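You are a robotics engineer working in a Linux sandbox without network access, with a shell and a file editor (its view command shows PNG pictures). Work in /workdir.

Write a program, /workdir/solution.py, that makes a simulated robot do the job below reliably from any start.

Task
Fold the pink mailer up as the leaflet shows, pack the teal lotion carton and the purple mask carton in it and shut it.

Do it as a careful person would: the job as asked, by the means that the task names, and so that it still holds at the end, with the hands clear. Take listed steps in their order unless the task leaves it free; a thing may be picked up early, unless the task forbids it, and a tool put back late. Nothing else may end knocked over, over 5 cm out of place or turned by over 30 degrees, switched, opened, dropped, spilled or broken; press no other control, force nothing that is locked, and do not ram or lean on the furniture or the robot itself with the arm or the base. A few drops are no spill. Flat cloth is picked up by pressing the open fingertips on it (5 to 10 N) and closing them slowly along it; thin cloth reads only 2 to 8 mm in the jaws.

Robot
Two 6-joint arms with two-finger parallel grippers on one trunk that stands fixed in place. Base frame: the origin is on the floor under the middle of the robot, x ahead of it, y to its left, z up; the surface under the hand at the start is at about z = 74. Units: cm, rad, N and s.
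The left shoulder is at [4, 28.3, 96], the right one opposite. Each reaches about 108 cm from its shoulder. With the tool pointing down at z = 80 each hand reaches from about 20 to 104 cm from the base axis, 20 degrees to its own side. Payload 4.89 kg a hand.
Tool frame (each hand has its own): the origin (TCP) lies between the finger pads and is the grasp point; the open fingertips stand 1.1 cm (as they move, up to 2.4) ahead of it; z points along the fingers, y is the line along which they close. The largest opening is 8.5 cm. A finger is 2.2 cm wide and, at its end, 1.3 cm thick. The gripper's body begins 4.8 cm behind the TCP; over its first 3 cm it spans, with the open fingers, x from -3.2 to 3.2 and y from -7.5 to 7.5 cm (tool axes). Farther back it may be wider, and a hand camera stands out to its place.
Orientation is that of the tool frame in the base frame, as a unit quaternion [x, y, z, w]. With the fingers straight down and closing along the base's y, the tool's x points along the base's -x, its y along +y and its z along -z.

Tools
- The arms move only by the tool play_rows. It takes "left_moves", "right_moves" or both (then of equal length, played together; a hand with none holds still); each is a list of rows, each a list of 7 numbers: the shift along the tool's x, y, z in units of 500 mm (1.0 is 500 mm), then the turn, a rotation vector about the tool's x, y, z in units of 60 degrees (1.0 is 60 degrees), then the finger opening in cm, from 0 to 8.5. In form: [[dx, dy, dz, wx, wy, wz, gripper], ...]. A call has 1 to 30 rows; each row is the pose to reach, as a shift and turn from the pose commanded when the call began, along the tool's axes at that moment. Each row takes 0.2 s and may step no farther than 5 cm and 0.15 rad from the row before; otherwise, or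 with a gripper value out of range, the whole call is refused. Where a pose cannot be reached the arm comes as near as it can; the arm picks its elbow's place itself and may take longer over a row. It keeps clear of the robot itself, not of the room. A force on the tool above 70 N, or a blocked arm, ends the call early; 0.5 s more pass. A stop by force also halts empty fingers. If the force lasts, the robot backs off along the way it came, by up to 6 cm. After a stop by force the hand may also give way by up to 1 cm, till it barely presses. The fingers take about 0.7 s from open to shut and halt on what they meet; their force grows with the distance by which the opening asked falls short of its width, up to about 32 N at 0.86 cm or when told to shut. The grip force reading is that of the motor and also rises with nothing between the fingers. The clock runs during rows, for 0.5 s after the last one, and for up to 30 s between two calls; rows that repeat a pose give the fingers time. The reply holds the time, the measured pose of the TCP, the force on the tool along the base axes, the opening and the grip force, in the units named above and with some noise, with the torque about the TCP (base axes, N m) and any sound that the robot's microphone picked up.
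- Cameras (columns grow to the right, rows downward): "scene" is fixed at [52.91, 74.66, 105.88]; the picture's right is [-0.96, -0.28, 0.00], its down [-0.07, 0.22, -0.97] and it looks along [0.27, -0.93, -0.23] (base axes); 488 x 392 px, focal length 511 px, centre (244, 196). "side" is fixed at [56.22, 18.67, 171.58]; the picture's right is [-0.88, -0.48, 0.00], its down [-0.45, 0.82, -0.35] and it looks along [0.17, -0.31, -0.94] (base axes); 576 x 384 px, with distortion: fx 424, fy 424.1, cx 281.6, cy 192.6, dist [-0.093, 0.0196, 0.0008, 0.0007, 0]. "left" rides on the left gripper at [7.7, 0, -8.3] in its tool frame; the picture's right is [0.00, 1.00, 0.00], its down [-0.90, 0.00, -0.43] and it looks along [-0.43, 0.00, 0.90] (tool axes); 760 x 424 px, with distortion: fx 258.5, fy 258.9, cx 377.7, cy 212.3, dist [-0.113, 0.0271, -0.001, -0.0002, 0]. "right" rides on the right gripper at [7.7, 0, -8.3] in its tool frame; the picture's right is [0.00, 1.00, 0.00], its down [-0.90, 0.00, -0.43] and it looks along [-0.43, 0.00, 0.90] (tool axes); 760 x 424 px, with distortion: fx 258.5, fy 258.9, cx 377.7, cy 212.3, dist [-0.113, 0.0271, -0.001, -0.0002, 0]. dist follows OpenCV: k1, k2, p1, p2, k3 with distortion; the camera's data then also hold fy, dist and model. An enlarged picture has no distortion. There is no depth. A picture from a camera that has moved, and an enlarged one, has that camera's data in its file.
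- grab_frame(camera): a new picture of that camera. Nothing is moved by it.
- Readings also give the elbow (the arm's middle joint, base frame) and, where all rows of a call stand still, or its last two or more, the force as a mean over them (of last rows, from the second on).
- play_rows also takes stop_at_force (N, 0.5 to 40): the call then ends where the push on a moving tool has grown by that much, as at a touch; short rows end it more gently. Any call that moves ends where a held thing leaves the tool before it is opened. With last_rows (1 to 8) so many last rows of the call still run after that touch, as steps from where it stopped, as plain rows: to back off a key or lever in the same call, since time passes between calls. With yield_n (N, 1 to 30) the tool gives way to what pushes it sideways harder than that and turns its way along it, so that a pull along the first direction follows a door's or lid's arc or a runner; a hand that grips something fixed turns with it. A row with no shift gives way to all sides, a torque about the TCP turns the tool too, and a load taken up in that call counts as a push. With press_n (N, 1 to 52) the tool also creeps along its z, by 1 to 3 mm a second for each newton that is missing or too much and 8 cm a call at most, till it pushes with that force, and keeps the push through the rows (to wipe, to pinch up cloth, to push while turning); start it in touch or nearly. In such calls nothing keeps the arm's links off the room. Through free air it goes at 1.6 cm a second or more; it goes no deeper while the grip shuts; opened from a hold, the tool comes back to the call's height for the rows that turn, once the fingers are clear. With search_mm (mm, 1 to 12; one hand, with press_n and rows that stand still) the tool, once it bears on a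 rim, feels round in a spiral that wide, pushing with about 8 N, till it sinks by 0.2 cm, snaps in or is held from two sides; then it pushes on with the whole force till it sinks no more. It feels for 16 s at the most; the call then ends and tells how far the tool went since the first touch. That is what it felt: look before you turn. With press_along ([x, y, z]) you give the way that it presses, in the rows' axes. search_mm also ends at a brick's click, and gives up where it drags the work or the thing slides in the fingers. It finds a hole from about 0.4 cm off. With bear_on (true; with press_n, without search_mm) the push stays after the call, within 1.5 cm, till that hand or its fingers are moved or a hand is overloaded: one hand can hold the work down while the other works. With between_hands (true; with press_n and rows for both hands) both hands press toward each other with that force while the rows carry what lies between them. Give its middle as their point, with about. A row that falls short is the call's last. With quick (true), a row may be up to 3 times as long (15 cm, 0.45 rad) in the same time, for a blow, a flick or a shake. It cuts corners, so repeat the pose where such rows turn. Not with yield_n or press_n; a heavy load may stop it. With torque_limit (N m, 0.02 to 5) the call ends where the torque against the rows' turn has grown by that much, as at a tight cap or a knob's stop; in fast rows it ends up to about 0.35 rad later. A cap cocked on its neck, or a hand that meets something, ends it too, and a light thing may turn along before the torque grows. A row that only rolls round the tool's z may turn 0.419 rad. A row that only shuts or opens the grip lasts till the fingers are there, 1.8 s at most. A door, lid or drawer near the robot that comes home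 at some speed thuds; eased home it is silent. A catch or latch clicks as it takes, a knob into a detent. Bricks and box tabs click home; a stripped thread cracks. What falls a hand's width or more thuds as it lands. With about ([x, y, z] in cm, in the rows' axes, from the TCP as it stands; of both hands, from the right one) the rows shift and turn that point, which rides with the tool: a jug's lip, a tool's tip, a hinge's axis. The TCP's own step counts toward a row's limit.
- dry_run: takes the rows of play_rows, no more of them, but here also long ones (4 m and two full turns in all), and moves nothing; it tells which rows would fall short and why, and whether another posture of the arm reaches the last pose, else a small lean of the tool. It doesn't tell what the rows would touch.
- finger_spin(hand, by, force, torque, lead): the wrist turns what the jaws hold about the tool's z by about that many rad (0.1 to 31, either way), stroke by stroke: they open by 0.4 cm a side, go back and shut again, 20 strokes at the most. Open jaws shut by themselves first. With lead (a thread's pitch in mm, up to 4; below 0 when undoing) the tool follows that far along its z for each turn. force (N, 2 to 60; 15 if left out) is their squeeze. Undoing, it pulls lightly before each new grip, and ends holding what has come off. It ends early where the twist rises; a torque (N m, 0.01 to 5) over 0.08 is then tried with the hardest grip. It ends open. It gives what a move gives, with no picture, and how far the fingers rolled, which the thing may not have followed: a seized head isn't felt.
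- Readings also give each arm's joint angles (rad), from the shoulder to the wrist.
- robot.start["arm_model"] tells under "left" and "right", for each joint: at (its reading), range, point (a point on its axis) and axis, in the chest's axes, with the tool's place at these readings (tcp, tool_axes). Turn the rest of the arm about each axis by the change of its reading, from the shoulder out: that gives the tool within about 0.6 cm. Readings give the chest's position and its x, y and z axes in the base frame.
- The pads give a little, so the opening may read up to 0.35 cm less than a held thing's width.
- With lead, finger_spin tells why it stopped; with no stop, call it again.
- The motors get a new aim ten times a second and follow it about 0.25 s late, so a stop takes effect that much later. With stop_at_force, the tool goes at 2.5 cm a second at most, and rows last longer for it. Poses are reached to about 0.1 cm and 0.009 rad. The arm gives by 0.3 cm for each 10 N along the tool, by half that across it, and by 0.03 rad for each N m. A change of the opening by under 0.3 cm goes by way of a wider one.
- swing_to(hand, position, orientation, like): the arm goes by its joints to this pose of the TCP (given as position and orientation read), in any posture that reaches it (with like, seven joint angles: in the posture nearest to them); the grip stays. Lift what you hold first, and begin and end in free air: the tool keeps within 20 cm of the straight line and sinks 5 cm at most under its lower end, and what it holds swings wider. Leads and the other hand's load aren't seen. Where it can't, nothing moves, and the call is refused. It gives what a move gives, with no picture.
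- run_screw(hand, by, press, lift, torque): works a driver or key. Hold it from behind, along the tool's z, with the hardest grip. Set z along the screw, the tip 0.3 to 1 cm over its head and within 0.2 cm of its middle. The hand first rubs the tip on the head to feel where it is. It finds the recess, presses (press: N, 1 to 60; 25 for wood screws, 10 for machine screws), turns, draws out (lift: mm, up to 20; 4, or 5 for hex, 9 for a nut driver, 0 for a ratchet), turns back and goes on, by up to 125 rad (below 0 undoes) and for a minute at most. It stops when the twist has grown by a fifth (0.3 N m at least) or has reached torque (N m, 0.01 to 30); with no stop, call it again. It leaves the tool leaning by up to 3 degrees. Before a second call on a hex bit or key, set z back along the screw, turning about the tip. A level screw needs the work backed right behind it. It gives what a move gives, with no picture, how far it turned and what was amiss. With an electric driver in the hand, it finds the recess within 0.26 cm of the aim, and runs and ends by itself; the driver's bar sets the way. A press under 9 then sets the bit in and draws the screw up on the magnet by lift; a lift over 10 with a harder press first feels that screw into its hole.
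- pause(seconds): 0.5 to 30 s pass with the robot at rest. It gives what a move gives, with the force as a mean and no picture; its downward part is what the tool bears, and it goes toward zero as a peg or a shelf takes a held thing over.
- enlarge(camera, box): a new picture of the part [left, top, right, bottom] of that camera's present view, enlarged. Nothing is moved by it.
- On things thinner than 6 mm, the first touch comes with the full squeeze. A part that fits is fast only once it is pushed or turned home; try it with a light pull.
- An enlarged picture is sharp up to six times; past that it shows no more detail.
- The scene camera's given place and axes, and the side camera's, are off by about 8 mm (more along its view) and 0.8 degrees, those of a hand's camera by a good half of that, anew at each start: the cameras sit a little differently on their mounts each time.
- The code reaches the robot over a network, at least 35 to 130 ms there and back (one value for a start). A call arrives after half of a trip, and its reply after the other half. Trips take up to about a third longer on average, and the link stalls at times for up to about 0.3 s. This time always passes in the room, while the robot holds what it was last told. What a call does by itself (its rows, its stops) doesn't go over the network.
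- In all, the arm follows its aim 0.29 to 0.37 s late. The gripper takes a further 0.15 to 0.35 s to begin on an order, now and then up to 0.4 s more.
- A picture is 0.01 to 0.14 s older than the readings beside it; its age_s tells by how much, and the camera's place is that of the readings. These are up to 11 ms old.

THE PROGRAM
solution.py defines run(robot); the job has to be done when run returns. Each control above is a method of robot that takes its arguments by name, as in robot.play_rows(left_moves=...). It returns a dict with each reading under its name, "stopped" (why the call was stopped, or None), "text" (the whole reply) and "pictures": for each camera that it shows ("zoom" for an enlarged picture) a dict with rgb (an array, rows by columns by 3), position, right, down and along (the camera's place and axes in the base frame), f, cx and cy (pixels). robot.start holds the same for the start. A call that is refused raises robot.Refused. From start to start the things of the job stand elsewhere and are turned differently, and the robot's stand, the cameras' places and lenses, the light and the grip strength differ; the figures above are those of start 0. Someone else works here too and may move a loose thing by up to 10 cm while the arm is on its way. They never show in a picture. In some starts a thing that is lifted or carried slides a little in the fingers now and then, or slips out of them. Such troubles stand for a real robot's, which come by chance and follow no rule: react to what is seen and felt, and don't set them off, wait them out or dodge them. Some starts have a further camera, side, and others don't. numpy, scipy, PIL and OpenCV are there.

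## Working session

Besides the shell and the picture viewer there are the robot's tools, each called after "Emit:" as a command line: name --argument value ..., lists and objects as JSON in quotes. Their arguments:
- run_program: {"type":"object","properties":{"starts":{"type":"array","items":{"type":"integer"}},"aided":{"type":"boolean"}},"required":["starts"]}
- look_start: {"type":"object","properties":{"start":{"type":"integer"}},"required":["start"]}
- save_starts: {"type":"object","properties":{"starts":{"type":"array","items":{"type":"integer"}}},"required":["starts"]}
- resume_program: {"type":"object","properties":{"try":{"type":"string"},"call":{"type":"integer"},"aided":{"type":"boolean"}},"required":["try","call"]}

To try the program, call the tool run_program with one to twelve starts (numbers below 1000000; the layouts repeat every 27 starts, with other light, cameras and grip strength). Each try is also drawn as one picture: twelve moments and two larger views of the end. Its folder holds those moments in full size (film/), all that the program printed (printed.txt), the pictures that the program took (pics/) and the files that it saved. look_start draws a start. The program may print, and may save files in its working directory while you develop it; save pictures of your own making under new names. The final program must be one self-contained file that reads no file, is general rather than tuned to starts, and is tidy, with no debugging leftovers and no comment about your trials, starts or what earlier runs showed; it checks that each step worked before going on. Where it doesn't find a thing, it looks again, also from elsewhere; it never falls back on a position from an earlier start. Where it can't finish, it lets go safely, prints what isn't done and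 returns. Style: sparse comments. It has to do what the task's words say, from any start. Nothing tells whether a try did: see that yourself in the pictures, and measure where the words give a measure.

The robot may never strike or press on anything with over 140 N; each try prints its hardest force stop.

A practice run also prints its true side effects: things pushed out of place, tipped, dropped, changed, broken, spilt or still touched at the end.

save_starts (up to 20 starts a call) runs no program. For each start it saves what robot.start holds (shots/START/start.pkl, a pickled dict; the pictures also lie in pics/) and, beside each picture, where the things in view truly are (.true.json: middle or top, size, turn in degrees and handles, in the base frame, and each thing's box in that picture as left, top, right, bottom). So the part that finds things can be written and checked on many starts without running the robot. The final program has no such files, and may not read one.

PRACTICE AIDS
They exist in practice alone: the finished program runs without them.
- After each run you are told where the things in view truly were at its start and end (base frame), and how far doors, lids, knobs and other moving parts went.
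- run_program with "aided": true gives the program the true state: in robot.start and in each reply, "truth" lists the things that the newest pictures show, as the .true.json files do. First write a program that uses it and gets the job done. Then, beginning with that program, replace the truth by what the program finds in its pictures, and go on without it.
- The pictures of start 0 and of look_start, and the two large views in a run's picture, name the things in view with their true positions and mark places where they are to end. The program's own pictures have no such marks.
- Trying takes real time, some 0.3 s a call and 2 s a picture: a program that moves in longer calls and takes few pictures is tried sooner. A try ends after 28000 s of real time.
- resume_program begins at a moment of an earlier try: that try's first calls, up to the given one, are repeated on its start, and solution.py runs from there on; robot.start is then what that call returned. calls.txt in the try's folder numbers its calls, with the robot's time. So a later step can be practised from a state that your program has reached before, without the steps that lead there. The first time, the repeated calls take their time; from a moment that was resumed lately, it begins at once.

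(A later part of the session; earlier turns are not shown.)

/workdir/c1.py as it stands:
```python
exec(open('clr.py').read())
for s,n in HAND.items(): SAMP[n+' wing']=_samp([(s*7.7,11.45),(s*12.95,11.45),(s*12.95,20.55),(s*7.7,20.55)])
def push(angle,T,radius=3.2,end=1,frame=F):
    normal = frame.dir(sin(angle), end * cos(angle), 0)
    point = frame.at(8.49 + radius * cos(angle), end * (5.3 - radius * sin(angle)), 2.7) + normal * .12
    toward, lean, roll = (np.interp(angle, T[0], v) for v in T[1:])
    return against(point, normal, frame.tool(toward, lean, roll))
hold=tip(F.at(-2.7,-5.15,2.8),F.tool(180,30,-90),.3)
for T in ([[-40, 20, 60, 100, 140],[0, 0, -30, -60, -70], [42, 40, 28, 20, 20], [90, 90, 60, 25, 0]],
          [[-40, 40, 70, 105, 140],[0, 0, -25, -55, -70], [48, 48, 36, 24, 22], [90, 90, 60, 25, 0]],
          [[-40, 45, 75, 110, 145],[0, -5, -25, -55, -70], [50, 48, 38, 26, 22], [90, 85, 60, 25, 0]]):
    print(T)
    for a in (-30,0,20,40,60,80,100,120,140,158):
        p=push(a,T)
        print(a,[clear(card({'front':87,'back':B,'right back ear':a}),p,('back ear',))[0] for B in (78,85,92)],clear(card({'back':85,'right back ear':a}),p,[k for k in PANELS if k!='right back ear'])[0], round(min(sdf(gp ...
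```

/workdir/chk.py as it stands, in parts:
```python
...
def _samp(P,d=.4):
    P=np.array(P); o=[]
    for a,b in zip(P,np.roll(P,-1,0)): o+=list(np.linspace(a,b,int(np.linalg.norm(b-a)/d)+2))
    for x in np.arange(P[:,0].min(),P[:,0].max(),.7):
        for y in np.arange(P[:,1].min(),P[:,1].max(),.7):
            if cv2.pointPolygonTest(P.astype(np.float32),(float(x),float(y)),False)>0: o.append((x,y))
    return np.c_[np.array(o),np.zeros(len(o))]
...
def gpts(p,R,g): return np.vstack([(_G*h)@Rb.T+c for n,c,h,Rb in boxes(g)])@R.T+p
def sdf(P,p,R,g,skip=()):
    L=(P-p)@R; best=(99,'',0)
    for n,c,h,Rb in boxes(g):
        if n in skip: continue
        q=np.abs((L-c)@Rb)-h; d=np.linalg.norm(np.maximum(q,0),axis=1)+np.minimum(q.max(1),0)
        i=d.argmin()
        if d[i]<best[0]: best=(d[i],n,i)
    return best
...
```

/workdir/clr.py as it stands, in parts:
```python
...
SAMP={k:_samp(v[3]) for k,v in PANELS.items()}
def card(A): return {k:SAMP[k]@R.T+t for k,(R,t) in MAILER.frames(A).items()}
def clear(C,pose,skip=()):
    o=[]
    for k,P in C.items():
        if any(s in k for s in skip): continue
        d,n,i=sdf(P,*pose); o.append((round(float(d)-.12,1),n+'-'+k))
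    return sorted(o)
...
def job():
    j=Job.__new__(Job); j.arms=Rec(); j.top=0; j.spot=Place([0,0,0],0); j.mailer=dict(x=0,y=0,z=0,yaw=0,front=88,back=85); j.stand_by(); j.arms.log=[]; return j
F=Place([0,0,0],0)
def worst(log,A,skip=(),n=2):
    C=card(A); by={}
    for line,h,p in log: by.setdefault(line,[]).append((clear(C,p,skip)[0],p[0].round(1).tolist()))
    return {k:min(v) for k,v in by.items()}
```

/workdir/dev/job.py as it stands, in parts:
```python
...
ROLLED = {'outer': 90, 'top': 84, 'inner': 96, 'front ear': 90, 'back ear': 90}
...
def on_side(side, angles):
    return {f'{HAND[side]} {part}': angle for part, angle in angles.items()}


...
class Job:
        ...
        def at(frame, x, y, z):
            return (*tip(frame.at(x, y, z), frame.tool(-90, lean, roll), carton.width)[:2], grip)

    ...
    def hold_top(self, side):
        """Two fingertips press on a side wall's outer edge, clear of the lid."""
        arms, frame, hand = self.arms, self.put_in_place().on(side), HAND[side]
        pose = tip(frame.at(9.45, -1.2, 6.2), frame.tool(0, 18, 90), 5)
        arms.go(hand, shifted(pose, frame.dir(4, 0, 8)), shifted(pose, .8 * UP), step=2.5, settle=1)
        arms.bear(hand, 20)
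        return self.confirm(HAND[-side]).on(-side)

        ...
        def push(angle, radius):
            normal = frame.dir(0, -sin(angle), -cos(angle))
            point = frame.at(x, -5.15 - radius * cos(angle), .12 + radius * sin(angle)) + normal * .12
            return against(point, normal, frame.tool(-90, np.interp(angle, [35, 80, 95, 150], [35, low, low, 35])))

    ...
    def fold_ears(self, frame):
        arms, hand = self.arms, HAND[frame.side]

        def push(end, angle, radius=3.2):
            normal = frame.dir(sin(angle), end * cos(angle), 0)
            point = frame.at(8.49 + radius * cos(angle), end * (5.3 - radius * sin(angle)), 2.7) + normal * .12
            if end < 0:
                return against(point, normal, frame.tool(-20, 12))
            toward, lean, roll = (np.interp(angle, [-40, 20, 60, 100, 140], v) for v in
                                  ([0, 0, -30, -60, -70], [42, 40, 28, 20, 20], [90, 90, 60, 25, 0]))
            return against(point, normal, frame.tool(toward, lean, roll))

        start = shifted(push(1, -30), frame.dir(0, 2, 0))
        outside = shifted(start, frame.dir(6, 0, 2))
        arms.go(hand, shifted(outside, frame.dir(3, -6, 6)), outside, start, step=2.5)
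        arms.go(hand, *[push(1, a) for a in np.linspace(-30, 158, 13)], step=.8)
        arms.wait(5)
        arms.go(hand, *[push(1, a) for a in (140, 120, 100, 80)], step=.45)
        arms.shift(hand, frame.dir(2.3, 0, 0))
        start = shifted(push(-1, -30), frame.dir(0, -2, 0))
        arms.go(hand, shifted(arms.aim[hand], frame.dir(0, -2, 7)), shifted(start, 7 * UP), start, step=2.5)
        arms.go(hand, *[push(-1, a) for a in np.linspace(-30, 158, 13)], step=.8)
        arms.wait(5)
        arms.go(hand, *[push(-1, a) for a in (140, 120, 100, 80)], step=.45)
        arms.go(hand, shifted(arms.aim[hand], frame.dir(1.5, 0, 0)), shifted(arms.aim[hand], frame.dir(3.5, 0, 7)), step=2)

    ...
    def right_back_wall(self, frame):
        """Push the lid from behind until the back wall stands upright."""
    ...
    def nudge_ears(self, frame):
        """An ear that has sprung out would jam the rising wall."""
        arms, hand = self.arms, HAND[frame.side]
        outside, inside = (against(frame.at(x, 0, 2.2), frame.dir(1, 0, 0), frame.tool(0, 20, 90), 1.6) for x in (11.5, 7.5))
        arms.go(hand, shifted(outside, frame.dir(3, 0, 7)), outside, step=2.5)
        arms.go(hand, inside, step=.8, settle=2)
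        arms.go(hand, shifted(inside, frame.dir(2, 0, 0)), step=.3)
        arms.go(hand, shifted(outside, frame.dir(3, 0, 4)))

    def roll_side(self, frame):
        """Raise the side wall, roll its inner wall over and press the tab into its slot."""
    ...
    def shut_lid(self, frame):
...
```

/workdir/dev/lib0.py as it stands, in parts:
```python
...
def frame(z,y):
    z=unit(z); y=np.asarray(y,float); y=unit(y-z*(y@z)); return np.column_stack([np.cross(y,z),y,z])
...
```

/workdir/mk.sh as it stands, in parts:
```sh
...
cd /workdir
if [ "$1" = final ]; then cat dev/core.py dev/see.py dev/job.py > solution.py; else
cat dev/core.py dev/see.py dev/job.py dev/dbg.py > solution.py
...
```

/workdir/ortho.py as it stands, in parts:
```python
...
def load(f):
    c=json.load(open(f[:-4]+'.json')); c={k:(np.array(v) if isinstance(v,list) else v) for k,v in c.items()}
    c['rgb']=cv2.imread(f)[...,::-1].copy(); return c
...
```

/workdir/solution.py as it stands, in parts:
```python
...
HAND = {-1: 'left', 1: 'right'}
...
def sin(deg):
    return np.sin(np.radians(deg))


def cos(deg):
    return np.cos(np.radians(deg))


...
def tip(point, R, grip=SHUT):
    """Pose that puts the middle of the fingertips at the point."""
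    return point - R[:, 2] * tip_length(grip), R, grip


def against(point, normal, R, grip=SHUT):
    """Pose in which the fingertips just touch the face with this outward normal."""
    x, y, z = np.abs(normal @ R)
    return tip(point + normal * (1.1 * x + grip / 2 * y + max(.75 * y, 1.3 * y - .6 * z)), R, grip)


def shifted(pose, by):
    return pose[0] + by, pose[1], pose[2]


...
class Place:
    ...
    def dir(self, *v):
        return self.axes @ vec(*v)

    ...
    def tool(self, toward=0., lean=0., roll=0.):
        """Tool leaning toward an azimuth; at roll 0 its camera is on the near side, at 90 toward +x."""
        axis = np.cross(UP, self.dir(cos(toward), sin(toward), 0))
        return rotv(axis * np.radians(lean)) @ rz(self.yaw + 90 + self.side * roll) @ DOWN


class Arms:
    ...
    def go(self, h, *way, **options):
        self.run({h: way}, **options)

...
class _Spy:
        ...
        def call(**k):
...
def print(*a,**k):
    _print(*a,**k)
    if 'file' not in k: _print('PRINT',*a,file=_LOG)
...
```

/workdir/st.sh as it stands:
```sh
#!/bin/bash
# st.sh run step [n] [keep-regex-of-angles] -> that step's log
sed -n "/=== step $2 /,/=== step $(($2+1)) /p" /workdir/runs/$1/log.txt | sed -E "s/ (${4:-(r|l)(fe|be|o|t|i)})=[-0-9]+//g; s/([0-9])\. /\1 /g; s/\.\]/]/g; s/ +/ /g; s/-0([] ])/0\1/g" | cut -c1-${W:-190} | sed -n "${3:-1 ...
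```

```bash
cd /workdir; sed -i "s/\[k for k in PANELS if k!='right back ear'\])\[0\]/['base','front','lid','wing','flap','outer','top','inner','left'])[0]/" c1.py; python3 c1.py | sed 's/right //g'
```

```text
[[-40, 20, 60, 100, 140], [0, 0, -30, -60, -70], [42, 40, 28, 20, 20], [90, 90, 60, 25, 0]]
-30 [(-0.3, 'knob-wing'), (-0.3, 'knob-wing'), (0.0, 'knob-wing')] (-0.5, 'pad-back ear') 15.5
0 [(0.0, 'link-wing'), (-0.1, 'link-wing'), (0.4, 'link-wing')] (-0.3, 'fing-back ear') 16.1
20 [(0.2, 'link-wing'), (0.2, 'link-wing'), (0.1, 'link-wing')] (-0.1, 'fing-back ear') 15.8
40 [(0.9, 'knob-wing'), (0.2, 'link-wing'), (-0.1, 'link-wing')] (-0.0, 'fing-back ear') 14.4
60 [(1.2, 'coup-front ear'), (0.8, 'knob-wing'), (-0.1, 'box-wing')] (0.1, 'fing-back ear') 11.7
80 [(1.0, 'coup-front'), (1.0, 'coup-front'), (0.4, 'box-wing')] (0.1, 'fing-back ear') 9.0
100 [(1.6, 'coup-front'), (1.6, 'coup-front'), (0.6, 'box-wing')] (0.1, 'fing-back ear') 6.8
120 [(2.1, 'pad-base'), (2.1, 'pad-base'), (0.8, 'box-wing')] (0.2, 'fing-back ear') 5.4
140 [(2.0, 'pad-base'), (2.0, 'pad-base'), (0.8, 'box-lid')] (0.3, 'fing-back ear') 4.1
158 [(1.7, 'pad-back'), (1.4, 'pad-back'), (0.0, 'box-lid')] (0.2, 'pad-back ear') 3.2
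[[-40, 40, 70, 105, 140], [0, 0, -25, -55, -70], [48, 48, 36, 24, 22], [90, 90, 60, 25, 0]]
-30 [(-0.0, 'knob-wing'), (0.0, 'knob-wing'), (0.1, 'knob-wing')] (-0.5, 'fing-back ear') 15.6
0 [(0.4, 'link-wing'), (0.4, 'link-wing'), (0.6, 'link-wing')] (-0.3, 'fing-back ear') 16.2
20 [(0.7, 'link-wing'), (0.7, 'link-wing'), (0.7, 'link-wing')] (-0.1, 'fing-back ear') 15.8
40 [(1.0, 'link-wing'), (0.5, 'link-wing'), (0.5, 'link-wing')] (0.0, 'fing-back ear') 14.9
60 [(1.4, 'knob-wing'), (1.0, 'knob-wing'), (0.6, 'link-wing')] (0.1, 'fing-back ear') 13.8
80 [(0.9, 'coup-front ear'), (0.9, 'coup-front ear'), (0.9, 'coup-front ear')] (0.3, 'fing-back ear') 10.5
100 [(1.3, 'coup-front'), (1.3, 'coup-front'), (1.2, 'box-wing')] (0.2, 'fing-back ear') 7.4
120 [(2.0, 'pad-base'), (2.0, 'pad-base'), (1.2, 'box-wing')] (0.2, 'fing-back ear') 5.6
140 [(2.0, 'pad-base'), (2.0, 'pad-base'), (1.2, 'box-lid')] (0.3, 'fing-back ear') 4.1
158 [(1.7, 'pad-back'), (1.4, 'pad-back'), (0.4, 'box-lid')] (0.2, 'pad-back ear') 3.3
[[-40, 45, 75, 110, 145], [0, -5, -25, -55, -70], [50, 48, 38, 26, 22], [90, 85, 60, 25, 0]]
-30 [(-0.0, 'link-wing'), (0.2, 'knob-wing'), (0.1, 'knob-wing')] (-0.4, 'pad-back ear') 15.6
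0 [(0.5, 'link-wing'), (0.4, 'link-wing'), (0.6, 'link-wing')] (-0.3, 'fing-back ear') 16.2
20 [(0.8, 'link-wing'), (0.8, 'link-wing'), (0.7, 'link-wing')] (-0.1, 'fing-back ear') 15.8
40 [(1.2, 'link-wing'), (0.7, 'link-wing'), (0.6, 'link-wing')] (0.1, 'fing-back ear') 15.0
60 [(1.4, 'knob-wing'), (1.1, 'knob-wing'), (0.7, 'link-wing')] (0.1, 'fing-back ear') 13.8
80 [(0.7, 'coup-front ear'), (0.7, 'coup-front ear'), (0.7, 'coup-front ear')] (0.2, 'fing-back ear') 11.2
100 [(0.9, 'coup-front'), (0.9, 'coup-front'), (0.9, 'coup-front')] (0.3, 'fing-back ear') 7.8
120 [(1.8, 'coup-front'), (1.8, 'coup-front'), (1.4, 'box-wing')] (0.3, 'fing-back ear') 5.8
140 [(2.0, 'pad-base'), (2.0, 'pad-base'), (1.1, 'box-wing')] (0.3, 'pad-back ear') 4.0
158 [(1.7, 'pad-back'), (1.4, 'pad-back'), (0.4, 'box-lid')] (0.2, 'pad-back ear') 3.3
```

```bash
cd /workdir; python3 - <<'E'
p='dev/job.py'; s=open(p).read()
def rep(a,b):
    global s
    assert s.count(a)==1,(s.count(a),a)
    s=s.replace(a,b)
rep("""        def push(end, angle, radius=3.2):
            normal = frame.dir(sin(angle), end * cos(angle), 0)
            point = frame.at(8.49 + radius * cos(angle), end * (5.3 - radius * sin(angle)), 2.7) + normal * .12
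            if end < 0:
                return against(point, normal, frame.tool(-20, 12))
            toward, lean, roll = (np.interp(angle, [-40, 20, 60, 100, 140], v) for v in
                                  ([0, 0, -30, -60, -70], [42, 40, 28, 20, 20], [90, 90, 60, 25, 0]))
            return against(point, normal, frame.tool(toward, lean, roll))
""","""        def push(end, angle):
            toward, lean, roll, radius, z = (-20, 12, 0, 3.2, 2.7) if end < 0 else (
                np.interp(angle, [45, 75, 110, 145], v) for v in
                ([0, -25, -55, -75], [48, 37, 26, 24], [90, 62, 25, 0], [3.9, 3.7, 3.2, 3.2], [1.9, 2.3, 2.7, 2.7]))
            normal = frame.dir(sin(angle), end * cos(angle), 0)
            point = frame.at(8.49 + radius * cos(angle), end * (5.3 - radius * sin(angle)), z) + normal * .12
            return against(point, normal, frame.tool(toward, lean, roll))
""")
rep("outside = shifted(start, frame.dir(6, 0, 2))\n        arms.go(hand, shifted(outside, frame.dir(3, -6, 6)), outside, start, step=2.5)",
    "outside = shifted(start, frame.dir(6, 0, 1))\n        arms.go(hand, shifted(outside, frame.dir(4, -6, 6)), outside, start, step=2.5)")
open(p,'w').write(s)
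E
cat > c1.py <<'E'
exec(open('clr.py').read())
for s,n in HAND.items(): SAMP[n+' wing']=_samp([(s*7.7,11.45),(s*12.95,11.45),(s*12.95,20.55),(s*7.7,20.55)])
def show(name,call,states,skip):
    j=job(); call(j); print(name)
    for A in states: print('  ',A.get('back'),[(k,)+v[0] for k,v in worst([l for l in j.arms.log if l[1]=='right'],A,skip).items() if v[0][0]<1.6])
ears=on_side(1,{'front ear':90,'back ear':90})
show('ears',lambda j:j.fold_ears(F),[dict(front=87,back=B) for B in (78,85,92)],('ear',))
show('nudge',lambda j:j.nudge_ears(F),[dict(front=87,back=B,lid=L,**ears) for B,L in ((80,-2),(85,0),(88,2))],('ear',))
def roll(j): j.arms.aim['left']=tip(F.at(-2.7,-5.15,2.8),F.tool(180,30,-90)); j.arms.bear=lambda *a:0; j.roll_side(F)
show('roll',roll,[dict(front=87,back=B,lid=L,**ears) for B,L in ((80,-2),(85,0),(88,2))],('ear','outer','top','inner'))
E
python3 c1.py | sed 's/right //g'; grep -n "def fold_ears\|def nudge\|def roll_side" solution.py dev/job.py
```

```text
ears
   78 [(564, 1.1, 'knob-wing'), (565, 0.5, 'link-wing'), (567, 0.6, 'coup-front'), (568, 1.5, 'pad-outer'), (571, 0.7, 'link-front'), (573, 1.0, 'link-front')]
   85 [(565, 0.6, 'coup-front'), (567, 0.6, 'coup-front'), (568, 1.5, 'pad-outer'), (571, 0.7, 'link-front'), (573, 1.0, 'link-front')]
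   92 [(564, 1.2, 'coup-wing'), (565, 0.6, 'coup-front'), (567, 0.6, 'coup-front'), (568, 1.5, 'pad-outer'), (571, 0.7, 'link-front'), (573, 1.0, 'link-front')]
nudge
   80 [(603, -0.2, 'coup-wing'), (604, -0.9, 'coup-wing'), (605, -0.9, 'coup-wing'), (606, -0.8, 'coup-wing')]
   85 [(603, -0.1, 'coup-wing'), (604, -0.9, 'drv-wing'), (605, -0.9, 'drv-wing'), (606, -0.4, 'coup-wing')]
   88 [(603, 0.4, 'coup-wing'), (604, -0.9, 'drv-wing'), (605, -0.9, 'drv-wing'), (606, 0.4, 'coup-wing')]
roll
   80 [(643, 1.2, 'pad-base'), (644, 1.2, 'pad-base')]
   85 [(643, 1.2, 'pad-base'), (644, 1.2, 'pad-base')]
   88 [(643, 1.2, 'pad-base'), (644, 1.2, 'pad-base')]
solution.py:1081:    def fold_ears(self, frame):
solution.py:1130:    def nudge_ears(self, frame):
solution.py:1139:    def roll_side(self, frame):
dev/job.py:551:    def fold_ears(self, frame):
dev/job.py:599:    def nudge_ears(self, frame):
dev/job.py:608:    def roll_side(self, frame):
```

```bash
cd /workdir; sed -i 's/frame.tool(0, 20, 90), 1.6) for x in (11.5, 7.5))/frame.tool(-45, 30, 90), 1.6) for x in (11.5, 7.5))/' dev/job.py; cat >> c1.py <<'E'
box={**on_side(1,ROLLED),**on_side(-1,ROLLED)}
show('right_back',lambda j:j.right_back_wall(F),[dict(front=87,back=B,**ears) for B in (75,85)],('ear',))
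def top(j): j.arms.bear=lambda *a:0; j.put_in_place=lambda:F; j.confirm=lambda *a:F; j.hold_top(1)
show('hold_top',top,[dict(front=90,back=B,lid=L,flap=T,**box,**on_side(1,{'wing':95})) for B,L,T in ((83,-2,0),(91,50,50),(91,25,50))],('ear','top','outer','inner'))
def lid(j):
    j.mailer.update(back=83,lid=-2); j.shut_lid(F); j.arms.log=j.arms.log[:25]
show('lid',lid,[dict(front=90,back=B,lid=L,flap=T,**box) for B,L,T in ((84,1,42),(84,1,50),(88,1,52))],('ear','lid','wing'))
E
python3 c1.py | sed 's/right //g' | tail -n +5
```

```text
nudge
   80 [(603, 1.1, 'pad-outer'), (604, 0.1, 'knob-front'), (605, 0.3, 'knob-front')]
   85 [(603, 1.1, 'pad-outer'), (604, 0.1, 'knob-front'), (605, 0.3, 'knob-front'), (606, 1.1, 'coup-wing')]
   88 [(603, 0.6, 'coup-wing'), (604, 0.1, 'knob-front'), (605, 0.2, 'coup-wing'), (606, 0.4, 'coup-wing')]
roll
   80 [(643, 1.2, 'pad-base'), (644, 1.2, 'pad-base')]
   85 [(643, 1.2, 'pad-base'), (644, 1.2, 'pad-base')]
   88 [(643, 1.2, 'pad-base'), (644, 1.2, 'pad-base')]
right_back
   75 [(596, -0.4, 'fing-wing'), (597, -0.5, 'pad-wing')]
   85 [(596, -0.5, 'pad-wing'), (597, -0.4, 'fing-wing')]
hold_top
   83 [(495, 1.0, 'pad-wing')]
   91 [(495, 0.7, 'fing-lid')]
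   91 [(495, 0.8, 'pad-wing')]
lid
   84 []
   84 []
   88 []
```

```bash
cd /workdir; cat > c2.py <<'E'
exec(open('clr.py').read())
for s,n in HAND.items(): SAMP[n+' wing']=_samp([(s*7.7,11.45),(s*12.95,11.45),(s*12.95,20.55),(s*7.7,20.55)])
ears=on_side(1,{'front ear':100,'back ear':100})
Cs=[card(dict(front=87,back=B,lid=L,**ears)) for B,L in ((82,-2),(88,2))]
hold=tip(F.at(-2.7,-5.15,2.8),F.tool(180,30,-90),.3)
for t,l,r,g in [(-45,30,90,1.6),(-35,38,90,1.4),(-25,42,90,1.4),(-20,30,60,1.4),(-20,30,120,1.4),(-30,35,70,1.4),(-30,25,45,1.4),(-45,20,0,0),(-30,25,0,0),(-30,35,0,0)]:
    ps=[against(F.at(x,0,2.2),F.dir(1,0,0),F.tool(t,l,r),g) for x in (11.5,9.5,7.5)]
    print(t,l,r,g,sorted({c for C in Cs for p in ps for c in clear(C,p,('ear','outer','base'))[:2]})[:3],round(min(sdf(gpts(*hold),*ps[2])[0],sdf(gpts(*ps[2]),*hold)[0]),1))
E
python3 c2.py | sed 's/right //g'
```

```text
-45 30 90 1.6 [(0.1, 'knob-front'), (0.2, 'coup-wing'), (0.3, 'coup-wing')] 9.7
-35 38 90 1.4 [(0.3, 'coup-wing'), (0.5, 'coup-wing'), (0.7, 'knob-front')] 9.7
-25 42 90 1.4 [(-0.2, 'coup-wing'), (0.2, 'coup-wing'), (0.7, 'coup-wing')] 9.7
-20 30 60 1.4 [(0.2, 'coup-wing'), (0.6, 'coup-wing'), (1.4, 'knob-front')] 9.7
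-20 30 120 1.4 [(-0.6, 'coup-wing'), (-0.1, 'coup-wing'), (0.4, 'coup-wing')] 10.5
-30 35 70 1.4 [(-0.1, 'coup-wing'), (0.6, 'coup-wing'), (0.8, 'knob-front')] 9.7
-30 25 45 1.4 [(1.0, 'knob-front'), (1.4, 'pad-top'), (1.5, 'pad-inner')] 8.5
-45 20 0 0 [(2.1, 'fing-top'), (2.5, 'fing-inner'), (2.5, 'link-front')] 6.2
-30 25 0 0 [(2.0, 'fing-top'), (2.2, 'box-wing'), (2.3, 'box-wing')] 7.3
-30 35 0 0 [(1.9, 'fing-top'), (2.3, 'fing-inner'), (2.3, 'link-front')] 8.4
```

```bash
cd /workdir; for s in 1 2 3 7 8 10 12 15; do echo "== $s"; grep -E 'roll_side:117[3-6]' runs/046_start$s/log.txt | awk '{h=substr($4,1,1); g=""; a=""; for(i=1;i<=NF;i++){ if($i ~ "^"h"(o|t|i)=") a=a" "$i; if($i ~ /click/) a=a" CLICK"; if($i=="STOP") a=a" S"}; match($0,h"F[^g]*g[0-9.]+"); f=substr($0,RSTART,RLENGTH); gsub(/[ .]+\]/,"]",f); gsub(/\. +/," ",f); printf "%s %s%s; ", substr($3,13), f, a} END{print ""}' | cut -c1-520; grep -c 'roll_side.*click' runs/046_start$s/log.txt; done
```

```text
== 1
73 lF[ 1 0 -1]g0.97 lo=90 lt=74 li=106; 74 lF[-9 3 29]g0.97 lo=90 lt=80 li=100 CLICK; 75 lF[0 0 0]g3.05 lo=90 lt=81 li=98; 76 lF[ 0 0 -1]g3.05 lo=90 lt=81 li=98; 73 rF[-0 -0 0]g0.96 ro=90 rt=80 ri=100; 74 rF[-6 -8 20]g0.96 ro=90 rt=80 ri=100; 75 rF[-0 -0 -0]g3.04 ro=90 rt=80 ri=99; 76 rF[-1 -1 -0]g3.04 ro=90 rt=80 ri=99; 
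2
== 2
73 lF[-2 1 -0]g0.91 lo=90 lt=70 li=110; 74 lF[-4 2 22]g0.95 lo=90 lt=82 li=99 CLICK; 75 lF[ 0 -0 -0]g2.97 lo=90 lt=82 li=97; 76 lF[-0 -1 0]g2.97 lo=90 lt=82 li=97; 73 rF[-1 4 8]g4.11 ro=84 rt=88 ri=13; 74 rF[-1 -0 6]g4.23 ro=84 rt=86 ri=20 S; 74 rF[-1 1 5]g4.23 ro=84 rt=86 ri=19 S; 74 rF[-3 -1 4]g4.31 ro=85 rt=86 ri=21 S; 74 rF[-3 3 19]g4.49 ro=85 rt=85 ri=24; 75 rF[-0 -0 3]g4.20 ro=85 rt=87 ri=16; 76 rF[ 0 -2 2]g3.40 ro=87 rt=73 ri=11 S; 76 rF[ 0 0 -0]g3.04 ro=90 rt=68 ri=11; 
1
== 3
73 lF[-1 -4 -0]g0.95 lo=90 lt=80 li=100; 74 lF[-10 0 26]g0.95 lo=90 lt=84 li=96; 75 lF[-0 -0 -0]g2.96 lo=90 lt=84 li=95; 76 lF[ 0 -0 1]g2.96 lo=90 lt=84 li=95; 73 rF[ 0 -1 -1]g0.90 ro=90 rt=75 ri=106; 74 rF[-9 -5 27]g0.96 ro=90 rt=81 ri=100 CLICK; 75 rF[ 0 0 -0]g3.04 ro=90 rt=81 ri=98; 76 rF[ 0 0 -0]g3.04 ro=90 rt=81 ri=98; 
2
== 7
73 lF[-1 -3 -0]g0.92 lo=90 lt=71 li=109; 74 lF[-5 1 26]g0.99 lo=90 lt=79 li=102; 75 lF[-0 0 -0]g3.04 lo=90 lt=80 li=100; 76 lF[1 0 0]g3.04 lo=90 lt=80 li=100; 73 rF[-2 -0 1]g0.90 ro=90 rt=70 ri=110; 74 rF[-7 -3 26]g0.97 ro=90 rt=81 ri=99 CLICK; 75 rF[ 0 0 -0]g3.03 ro=90 rt=82 ri=98; 76 rF[-1 0 1]g3.03 ro=90 rt=82 ri=98; 
1
== 8
73 lF[1 2 0]g0.96 lo=90 lt=81 li=99; 74 lF[-2 5 15]g0.96 lo=90 lt=84 li=96; 75 lF[0 0 0]g2.95 lo=90 lt=84 li=95; 76 lF[-1 0 0]g2.95 lo=90 lt=84 li=95; 73 rF[-0 -4 -0]g0.97 ro=90 rt=70 ri=110; 74 rF[-2 -6 15]g0.97 ro=90 rt=80 ri=100 CLICK; 75 rF[ 0 -2 3]g2.95 ro=90 rt=80 ri=99; 76 rF[ 0 -0 -0]g2.95 ro=90 rt=80 ri=99; 
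2
== 10
73 lF[ 0 -0 0]g0.96 lo=90 lt=81 li=100; 74 lF[-8 1 30]g0.96 lo=90 lt=89 li=91; 75 lF[ 0 0 -0]g3.01 lo=90 lt=89 li=90; 76 lF[-0 -1 0]g3.01 lo=90 lt=89 li=90; 73 rF[-3 1 -0]g0.93 ro=90 rt=72 ri=108; 74 rF[-7 -3 28]g0.97 ro=90 rt=83 ri=98 CLICK; 75 rF[ 0 0 -0]g3.05 ro=90 rt=83 ri=96; 76 rF[-1 1 -1]g3.05 ro=90 rt=83 ri=96; 
2
== 12
73 lF[1 1 0]g0.98 lo=90 lt=81 li=99; 74 lF[-6 4 25]g0.98 lo=90 lt=83 li=98; 75 lF[ 0 0 -0]g2.96 lo=90 lt=83 li=96; 76 lF[-0 1 -1]g2.96 lo=90 lt=83 li=96; 73 rF[-2 -1 -1]g0.89 ro=90 rt=70 ri=110; 74 rF[-7 -3 25]g0.98 ro=90 rt=81 ri=100 CLICK; 75 rF[ 0 -0 -0]g3.04 ro=90 rt=81 ri=98; 76 rF[0 0 0]g3.04 ro=90 rt=81 ri=98; 
2
== 15
73 lF[ 0 -1 -0]g0.96 lo=90 lt=79 li=102; 74 lF[-3 2 23]g0.96 lo=90 lt=81 li=99 CLICK; 75 lF[ 0 0 -0]g3.06 lo=90 lt=82 li=98; 76 lF[-0 -0 0]g3.06 lo=90 lt=82 li=98; 73 rF[1 3 4]g4.30 ro=83 rt=12 ri=113; 74 rF[-4 -3 33]g4.32 ro=83 rt=17 ri=109; 75 rF[1 1 1]g4.26 ro=84 rt=12 ri=115; 76 rF[-2 -1 3]g3.44 ro=79 rt=24 ri=88 S; 76 rF[-1 -1 0]g3.04 ro=78 rt=20 ri=84; 
1
```

```bash
cd /workdir; grep -hE 'click' runs/046_start*/log.txt | awk '{print $3}' | sort | uniq -c; ./st.sh 046_start10 1 1,200 | grep -B3 -A1 'STOP' | cut -c1-200 | head -8;  ./st.sh 046_start10 8 1,12 | cut -c1-230;  ./st.sh 046_start3 8 1,12 | cut -c1-230; grep -B2 'PRINT carry' runs/046_start10/log.txt | sed -E 's/ (r|l)(fe|be|o|t|i)=[-0-9]+//g' | cut -c1-200
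```

```text
      5 roll_side:1172
      8 roll_side:1174
      1 shut_lid:1252
#59 t90 slide:880 l[60.5 12.4 79 ] r[ 83.8 -11.8 79.6] lF[0 -1 -1]g0.02 rF[-1 -1 1]g0.00 | [65.1, 2.1, 74.2] -124 t0 
#60 t92 slide:881 l[60.6 12.5 77.2] r[ 83.9 -11.8 77.6] lF[-1 0 0]g0.02 rF[0 0 0]g0.00 | [65.1, 2.1, 74.2] -124 t0 
#61 t94 slide:883 l[60.6 12.5 76.6] r[ 84 -11.8 76.9] lF[-4 1 16]g0.02 rF[ 4 -1 11]g0.00 | [65.1, 2.1, 74.2] -124 t0 
#62 t100 slide:884 l[71.3 14.2 77.1] r[ 71.4 -19.7 76.9] lF[-2 1 4]g1.41 rF[0 0 3]g0.00 | [66.2, 3.3, 74.2] -161 t0 STOP stopped in row 27 (left hand): the force on the tool passed its limit
PRINT slide the blank to the edge: a move was stopped: stopped in row 27 (left hand): the force on the tool passed its limit at 70 N (the readings are from after the stop); the commanded pos
=== step 8 pack the purple mask carton after call 281
 SEE purple False q[0.57, 0.57] [89.36 -34.83] 47.7 TRUE [89.4, -35.1, 74.9] -132.0
#282 dry choose_grasp:726 right_moves every row is in reach
#283 t597 pick:738 r[ 89.6 -34.6 84.8] lF[0 0 0]g0.01 rF[ 0 0 0]g6.43 | [68.6, 0.7, 74.1] -95 t0 F=86 lw=-1 teal[68.8, 0.5, 75.2]174t0 purp[89.4, -35.1, 74.9]-132t0 
 SEE purple True q[0.83] [89.43 -34.95] 48.4 TRUE [89.4, -35.1, 74.9] -132.0
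#285 t598 pick:745 r[ 89.6 -35 78.5] lF[-1 0 0]g0.01 rF[ 0 0 1]g6.43 | [68.6, 0.7, 74.1] -95 t0 F=86 lw=-1 teal[68.8, 0.5, 75.2]174t0 purp[97.3, -39.6, 74.9]-137t0 
#286 t600 pick:746 r[ 89.4 -35 75.8] lF[ 0 0 0]g0.01 rF[0 0 2]g6.46 | [68.6, 0.7, 74.1] -95 t0 F=86 lw=-1 teal[68.8, 0.5, 75.2]174t0 purp[97.3, -39.6, 74.9]-137t0 
#287 t602 pick:747 r[ 89.4 -35 76.4] lF[0 0 0]g0.01 rF[-2 0 9]g2.33 | [68.6, 0.7, 74.1] -95 t0 F=86 lw=-1 teal[68.8, 0.5, 75.2]174t0 purp[97.3, -39.6, 74.9]-137t0 STOP stopped in row 2 (righ
#288 t604 pick:747 r[ 89.5 -35 76.6] lF[ 0 -1 0]g0.01 rF[1 0 1]g2.42 | [68.6, 0.7, 74.1] -95 t0 F=86 lw=-1 teal[68.8, 0.5, 75.2]174t0 purp[97.3, -39.6, 74.9]-137t0 
#289 t606 pick:748 r[ 89.5 -35 76.6] lF[0 0 0]g0.01 rF[0 0 0]g6.41 | [68.6, 0.7, 74.1] -95 t0 F=86 lw=-1 teal[68.8, 0.5, 75.2]174t0 purp[97.3, -39.6, 74.9]-137t0 
PRINT pack the purple mask carton: the purple mask carton is not in the fingers
#290 t607 retreat:697 l[ 56.4 28.8 104.6] lF[0 1 1]g0.01 rF[ 0 0 0]g6.41 | [68.6, 0.7, 74.1] -95 t0 lw=-1 
=== step 8 pack the purple mask carton after call 233
 SEE purple False q[0.67, 0.67] [89.50 -24.06] -0.2 TRUE [89.2, -24.1, 74.9] 180.0
#234 dry choose_grasp:726 right_moves every row is in reach
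#235 t518 pick:738 r[ 89.4 -24.2 84.7] lF[0 0 0]g0.02 rF[ 0 0 0]g6.37 | [73.8, 3.1, 74.1] -95 t0 lw=1 rw=2 teal[74.2, 3.0, 75.2]175t0 purp[89.2, -24.1, 74.9]180t0 
 SEE purple False q[0.69, 0.69] [89.50 -24.06] -0.2 TRUE [89.2, -24.1, 74.9] 180.0
#237 t519 pick:745 r[ 89.2 -24.1 78.6] lF[0 0 0]g0.02 rF[ 0 0 0]g6.37 | [73.8, 3.1, 74.1] -95 t0 B=85 lw=1 rw=2 teal[74.2, 3.0, 75.2]175t0 purp[89.2, -24.1, 74.9]180t0 
#238 t522 pick:746 r[ 89.4 -24.1 75.8] lF[ 1 -1 -1]g0.02 rF[ 0 0 0]g6.37 | [73.8, 3.1, 74.1] -95 t0 B=85 lw=1 rw=2 teal[74.2, 3.0, 75.2]175t0 purp[89.2, -24.1, 74.9]180t0 STOP stopped in row
PRINT pack the purple mask carton: the right hand met something unexpected
#239 t523 retreat:697 l[ 61.1 30.6 104.4] lF[-1 0 0]g0.02 rF[0 1 0]g6.37 | [73.8, 3.1, 74.1] -95 t0 B=85 lw=1 rw=2 
#240 t526 retreat:697 r[ 89.3 -24 98.9] lF[ 0 0 0]g0.02 rF[ 0 0 0]g6.37 | [73.8, 3.1, 74.1] -95 t0 lw=1 rw=2 
#241 t529 stand_by:680 l[62.4 28 98.2] r[ 62.3 -24.2 98.1] lF[0 0 0]g0.02 rF[-1 0 0]g0.00 | [73.8, 3.1, 74.1] -95 t0 lw=1 rw=2 
 SEE True n2 q[0.97] 0.2s [73.92 3.04] -94.8 F=86 B=86 T=-2 lw=2 rw=3 
#391 t845 carry:983 l[64.8  1.2 80.3] lF[14.  6. 59.]g8.54 rF[-0. -1.  0.]g0.01 | [69.3, 0.7, 74.1] -95 t0 F=89 B=91 L=92 T=88 lw=96 rw=95   
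#392 t846 carry:984 l[65.2  1.1 80.4] lF[-2.  1.  8.]g8.54 rF[-0. -0. -1.]g0.01 | [69.6, 0.6, 74.1] -95 t0 F=89 B=91 L=92 T=88 lw=96 rw=95   STOP stopped in row 2 (left hand): the force on the tool ch
PRINT carry the mailer into place: the left hand met something unexpected
--
#398 t860 carry:983 l[65.3  1.2 80.4] lF[11.  2. 51.]g8.54 rF[-0. -1. -1.]g0.01 | [69.7, 0.6, 74.1] -95 t0 F=89 B=91 L=91 T=88 lw=96 rw=95   
#399 t861 carry:984 l[65.5  1.1 80.5] lF[-2.  2.  6.]g8.54 rF[0. 1. 0.]g0.01 | [69.9, 0.6, 74.1] -95 t0 F=89 B=91 L=92 T=88 lw=96 rw=95   STOP stopped in row 2 (left hand): the force on the tool chang
PRINT carry the mailer into place: the left hand met something unexpected
```

```bash
cd /workdir; python3 - <<'E'
import pickle
for s in (3,10):
    d=pickle.load(open(f'runs/046_start{s}/job8.pkl','rb')); print(d['top'],d['cartons'],d['mailer']['z'])
E
grep -h 'pick:746' runs/046_start*/log.txt | cut -c1-100; grep -h 'SEE purple\|SEE teal' runs/046_start*/log.txt | awk '{print $2,$3}' | sort | uniq -c; for s in 1 2 3 7 8 10 12 15; do echo $s $(grep -c 'SEE purple False' runs/046_start$s/log.txt) $(grep -c 'SEE teal False' runs/046_start$s/log.txt); done; ls runs/046_start3/pics | grep -E '^23[0-9].*png'
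```

```text
74.0 {'purple': {'x': 89.49930738400873, 'y': -24.06098515685652, 'z': 74.0, 'yaw': -0.19914508378667062}} 74.0
74.0 {'purple': {'x': 89.35520807650357, 'y': -34.83445863570374, 'z': 74.0, 'yaw': 47.669090511812875}} 74.0
#17 t35 pick:746 l[71.3 27.2 76.8] lF[ 0. -0.  0.]g8.09 rF[0. 1. 0.]g0.01 | [78.8, 0.6, 74.1] 119 t0
#33 t55 pick:746 r[ 78.4 -25.8  76.8] lF[ 0. -0. -1.]g0.00 rF[1. 0. 0.]g6.42 | [78.8, 0.6, 74.1] 119
#228 t503 pick:746 l[75.8 27.8 76.5] lF[ 0.  0. -1.]g8.01 rF[ 0.  0. -0.]g0.00 | [68.7, 0.0, 74.1] -
#247 t534 pick:746 r[ 78.7 -28.2  76.5] lF[1. 0. 0.]g0.00 rF[-0. -0. -0.]g6.45 | [68.8, 0.0, 74.1] -
#17 t36 pick:746 l[74.6 21.7 76.5] lF[ 0. -1. -0.]g8.10 rF[ 0.  0. -0.]g0.00 | [79.3, -3.8, 74.1] -1
#267 t568 pick:746 l[75.9 27.8 76.3] lF[-0. -0. -0.]g7.98 rF[-0.  0. -0.]g0.01 | [68.6, 0.7, 74.1] -
#286 t600 pick:746 r[ 89.4 -35.   75.8] lF[ 0. -0.  0.]g0.01 rF[-0.  0.  2.]g6.46 | [68.6, 0.7, 74.1
#311 t638 pick:746 r[ 97.5 -39.3  76.7] lF[ 0. -0. -1.]g0.01 rF[ 1. -0. -0.]g6.46 | [68.6, 0.7, 74.1
#17 t34 pick:746 l[88.8 19.4 76.6] lF[ 1.  0. -0.]g8.07 rF[-0. -1.  1.]g0.00 | [87.4, -3.6, 74.1] 12
#213 t478 pick:746 l[89.6 25.9 76.2] lF[-0.  0. -0.]g8.08 rF[ 0.  0. -0.]g0.00 | [77.5, -1.8, 74.1] 
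#232 t511 pick:746 r[ 87.5 -32.1  75.9] lF[ 0. -0.  0.]g0.00 rF[-1. -0.  0.]g6.40 | [77.5, -1.8, 74.
#186 t460 pick:746 l[84.2 41.2 76.4] lF[-0.  0. -1.]g8.00 rF[ 0.  0. -0.]g0.02 | [62.3, 2.5, 74.1] -
#209 t506 pick:746 l[84.3 41.6 76.6] lF[-0.  0.  0.]g8.05 rF[0. 1. 0.]g0.02 | [66.6, 4.7, 74.1] -107
#231 t551 pick:746 l[84.5 41.4 76.8] lF[-0.  1.  0.]g8.06 rF[0. 0. 0.]g0.02 | [67.7, 5.0, 74.1] -110
#253 t595 pick:746 l[84.1 41.5 76.6] lF[-0.  0.  0.]g8.05 rF[ 0. -0. -1.]g0.02 | [67.9, 5.1, 74.1] -
#18 t36 pick:746 r[ 71.7 -34.1  76.6] lF[-0.  0. -0.]g0.00 rF[-0.  0.  0.]g6.44 | [88.3, -7.7, 74.1]
#206 t488 pick:746 l[94.6 20.7 75.8] lF[ 0. -0.  1.]g7.99 rF[ 0. -0.  0.]g0.01 | [73.9, 0.5, 74.1] -
#228 t533 pick:746 l[95.2 20.2 76.6] lF[0. 0. 0.]g7.97 rF[0. 0. 0.]g0.01 | [78.6, 0.5, 74.1] -120 t0
#250 t576 pick:746 l[94.9 20.6 76.5] lF[-0. -1. -0.]g8.09 rF[-0. -0.  1.]g0.01 | [78.9, 0.2, 74.1] -
#272 t620 pick:746 l[95.5 20.8 76.6] lF[ 0.  1. -0.]g7.99 rF[-0.  0. -0.]g0.01 | [79.1, -0.1, 74.1] 
#17 t35 pick:746 l[71.8 38.2 76.6] lF[-0.  0.  1.]g8.10 rF[1. 0. 0.]g0.01 | [86.9, 15.5, 74.1] 74 t0
#37 t56 pick:746 r[ 98.5 -14.6  77. ] lF[ 1. -0.  0.]g0.02 rF[ 0. -1. -0.]g6.49 | [86.9, 15.5, 74.1]
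#219 t489 pick:746 l[74.5 42.2 76.8] lF[-0.  0. -1.]g8.10 rF[-1. -0.  0.]g0.01 | [73.5, 3.0, 74.1] -
#238 t522 pick:746 r[ 89.4 -24.1  75.8] lF[ 1. -1. -1.]g0.02 rF[ 0. -0.  0.]g6.37 | [73.8, 3.1, 74.1
#260 t553 pick:746 r[ 89.4 -24.1  76.6] lF[-0. -0.  1.]g0.02 rF[ 1. -1.  0.]g6.43 | [73.8, 3.1, 74.1
#18 t37 pick:746 r[ 81.4 -21.2  76.7] lF[ 0. -0.  0.]g0.03 rF[-1. -1. -0.]g6.41 | [69.0, 5.4, 74.1] 
#266 t577 pick:746 l[85.5 27.1 76.3] lF[-0. -1.  0.]g8.05 rF[-0.  1. -0.]g0.02 | [68.0, 2.0, 74.1] -
#285 t611 pick:746 r[ 81.9 -23.9  76.6] lF[ 0.  0. -0.]g0.00 rF[ 0. -0.  0.]g6.42 | [68.0, 2.0, 74.1
#17 t35 pick:746 l[70.9 20.  76.6] lF[ 0. -0. -0.]g8.05 rF[-1.  0.  0.]g0.00 | [70.5, -0.9, 74.1] -5
#239 t523 pick:746 l[70.8 28.1 76.1] lF[-0. -1.  0.]g8.04 rF[-1. -0.  0.]g0.00 | [63.1, 0.6, 74.1] -
#258 t554 pick:746 r[ 76.1 -32.9  76.2] lF[0. 0. 1.]g0.00 rF[-1. -0. -0.]g6.44 | [63.2, 0.5, 74.1] -
     14 purple False
     59 purple True
      3 teal False
     85 teal True
1 2 0
2 0 2
3 6 0
7 3 1
8 1 0
10 2 0
12 0 0
15 0 0
```

```bash
cd /workdir; for s in 2 15 10; do grep -E 'stand_by:680|^===' runs/046_start$s/log.txt | sed -E 's/=== step ([0-9]+).*/S\1/; s/^#[0-9]+ t[0-9]+ stand_by:680 //; s/ lF.*//; s/ +/ /g' | uniq | tr '\n' ';' | cut -c1-1100; echo; done; ls runs/046_start3/pics | tail -4; grep -n 'grab' runs/046_start3/calls.txt | sed -n '50,64p' | cut -c1-80
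```

```text
S0;S1;l[62.5 25.8 98.3] r[ 62.5 -26. 98.4];l[62.4 25.7 98.2] r[ 62.4 -25.9 98.4];l[62.4 26.1 98.2] r[ 62.4 -25.8 98.2];l[62.4 25.8 98.2] r[ 62.5 -26. 98.1];l[62.4 25.5 97.3] r[ 62.3 -26.1 98.2];S2;l[62.4 25.5 97.3] r[ 62.2 -25.8 98.1];l[62.6 25.6 97.4] r[ 62.4 -25.6 97.4];S3;l[62.6 25.9 97.5] r[ 62.4 -25.5 97.1];S4;l[62.6 26.1 97.6] r[ 62.5 -25.9 97.6];S5;l[62.5 26. 97.4] r[ 62.5 -25.8 97.6];S6;l[62.4 25.6 97.6] r[ 62.6 -25.9 97.8];S7;l[62.5 26.3 98. ] r[ 62.4 -25.9 98.2];l[62.4 25.9 98.4];l[62.4 25.9 97.8] r[ 62.4 -26. 98.2];l[62.2 25.8 98. ];l[62.6 26.4 98.1] r[ 62.4 -25.9 98.2];r[ 62.7 -25.8 98.2];l[62.6 25.7 98.5] r[ 62.4 -26.1 98.2];r[ 62.5 -26.1 98.5];S8;S9;S10;S11;

S0;S1;l[52.3 28. 98.3] r[ 52.5 -24. 98.2];l[52.4 28.1 98. ] r[ 52.4 -23.9 98.2];l[52.2 27.9 98.1] r[ 52.1 -24. 98.2];l[52.4 27.7 98.1] r[ 52.3 -23.6 97.2];S2;l[52.2 28.1 98.2] r[ 52.3 -23.5 97.2];l[52.4 27.7 98.2] r[ 52.3 -23.8 97.5];S3;l[52.4 28. 97.7] r[ 52.4 -23.6 97.4];S4;l[52.2 27.9 97.6] r[ 52.2 -24. 97.2];S5;l[52.5 27.8 98.2] r[ 52.2 -23.7 97.6];S6;l[52.3 27.3 97.8] r[ 52.5 -24. 97.8];S7;l[52.4 28. 98.3] r[ 52.2 -23.9 98.1];l[52.3 27.9 98.1];l[52.4 27.6 98.6] r[ 52.3 -23.9 98.2];l[51.9 27.8 98.1];l[52.5 27.8 98.3] r[ 52.3 -23.8 98.1];l[52.3 27.8 98.4];l[52.6 28. 98.2] r[ 52.3 -23.9 98.2];l[52.4 27.9 97.9];S8;S9;S10;S11;

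S0;S1;l[57.2 26.1 98.2] r[ 57.3 -26.2 98.3];l[57.3 25.8 98.1] r[ 57.3 -26.1 98.3];l[57.3 25.9 97.9] r[ 57.4 -26. 98.4];l[57.1 26. 98.3] r[ 57.1 -25.9 97.9];l[57.5 25.9 98. ] r[ 57.4 -25.9 98.3];l[57.3 26.3 97.9] r[ 57.3 -26.1 98.2];l[57.8 26. 97.8] r[ 57.7 -26.2 97.9];l[57.3 26.1 97.6] r[ 57.4 -26.2 97.9];l[57.6 26.2 97.9] r[ 57.4 -26.2 97.6];l[57.3 25.5 97.4] r[ 57.5 -26.1 97.9];S2;l[57.3 25.5 97.4] r[ 57.2 -26. 98.1];l[57.3 25.5 97.6] r[ 57.4 -25.5 97.4];S3;l[57.2 25.8 97.8] r[ 57.2 -25.7 97.4];S4;l[57.3 25.9 97.6] r[ 57.4 -25.9 97.5];S5;l[57.3 26.1 98.1] r[ 57.4 -25.8 97.5];S6;l[57.3 25.3 97.9] r[ 57.5 -25.8 97.4];S7;l[57.3 26. 98.4] r[ 57.5 -25.8 97.4];l[57.5 26.1 98.3];S8;l[57.2 25.9 98. ] r[ 57.3 -25.9 98.2];l[57.2 26.2 98.4];l[57.4 25.9 98.2] r[ 57.1 -25.8 98. ];l[57.3 25.8 98.3];S9;l[57.5 26. 97.5] r[ 57.2 -25.9 98.2];S10;l[57.5 26. 97.8] r[ 57.4 -25.8 97.6];S11;l[57.6 25.9 97.5] r[ 57.4 -25.8 98.1];l[57.4 26. 98. ] r[ 57.4 -25.9 98.2];

404_left.json
404_left.png
405_right.json
405_right.png
243:243 529.2 s grab_frame
245:245 532.3 s grab_frame
248:248 537.9 s grab_frame
249:249 538.0 s grab_frame
251:251 540.4 s grab_frame
252:252 540.5 s grab_frame
254:254 544.6 s grab_frame
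255:255 544.7 s grab_frame
258:258 549.8 s grab_frame
264:264 561.3 s grab_frame
270:270 574.0 s grab_frame
271:271 574.1 s grab_frame
273:273 577.2 s grab_frame
279:279 590.8 s grab_frame
292:292 623.4 s grab_frame
```

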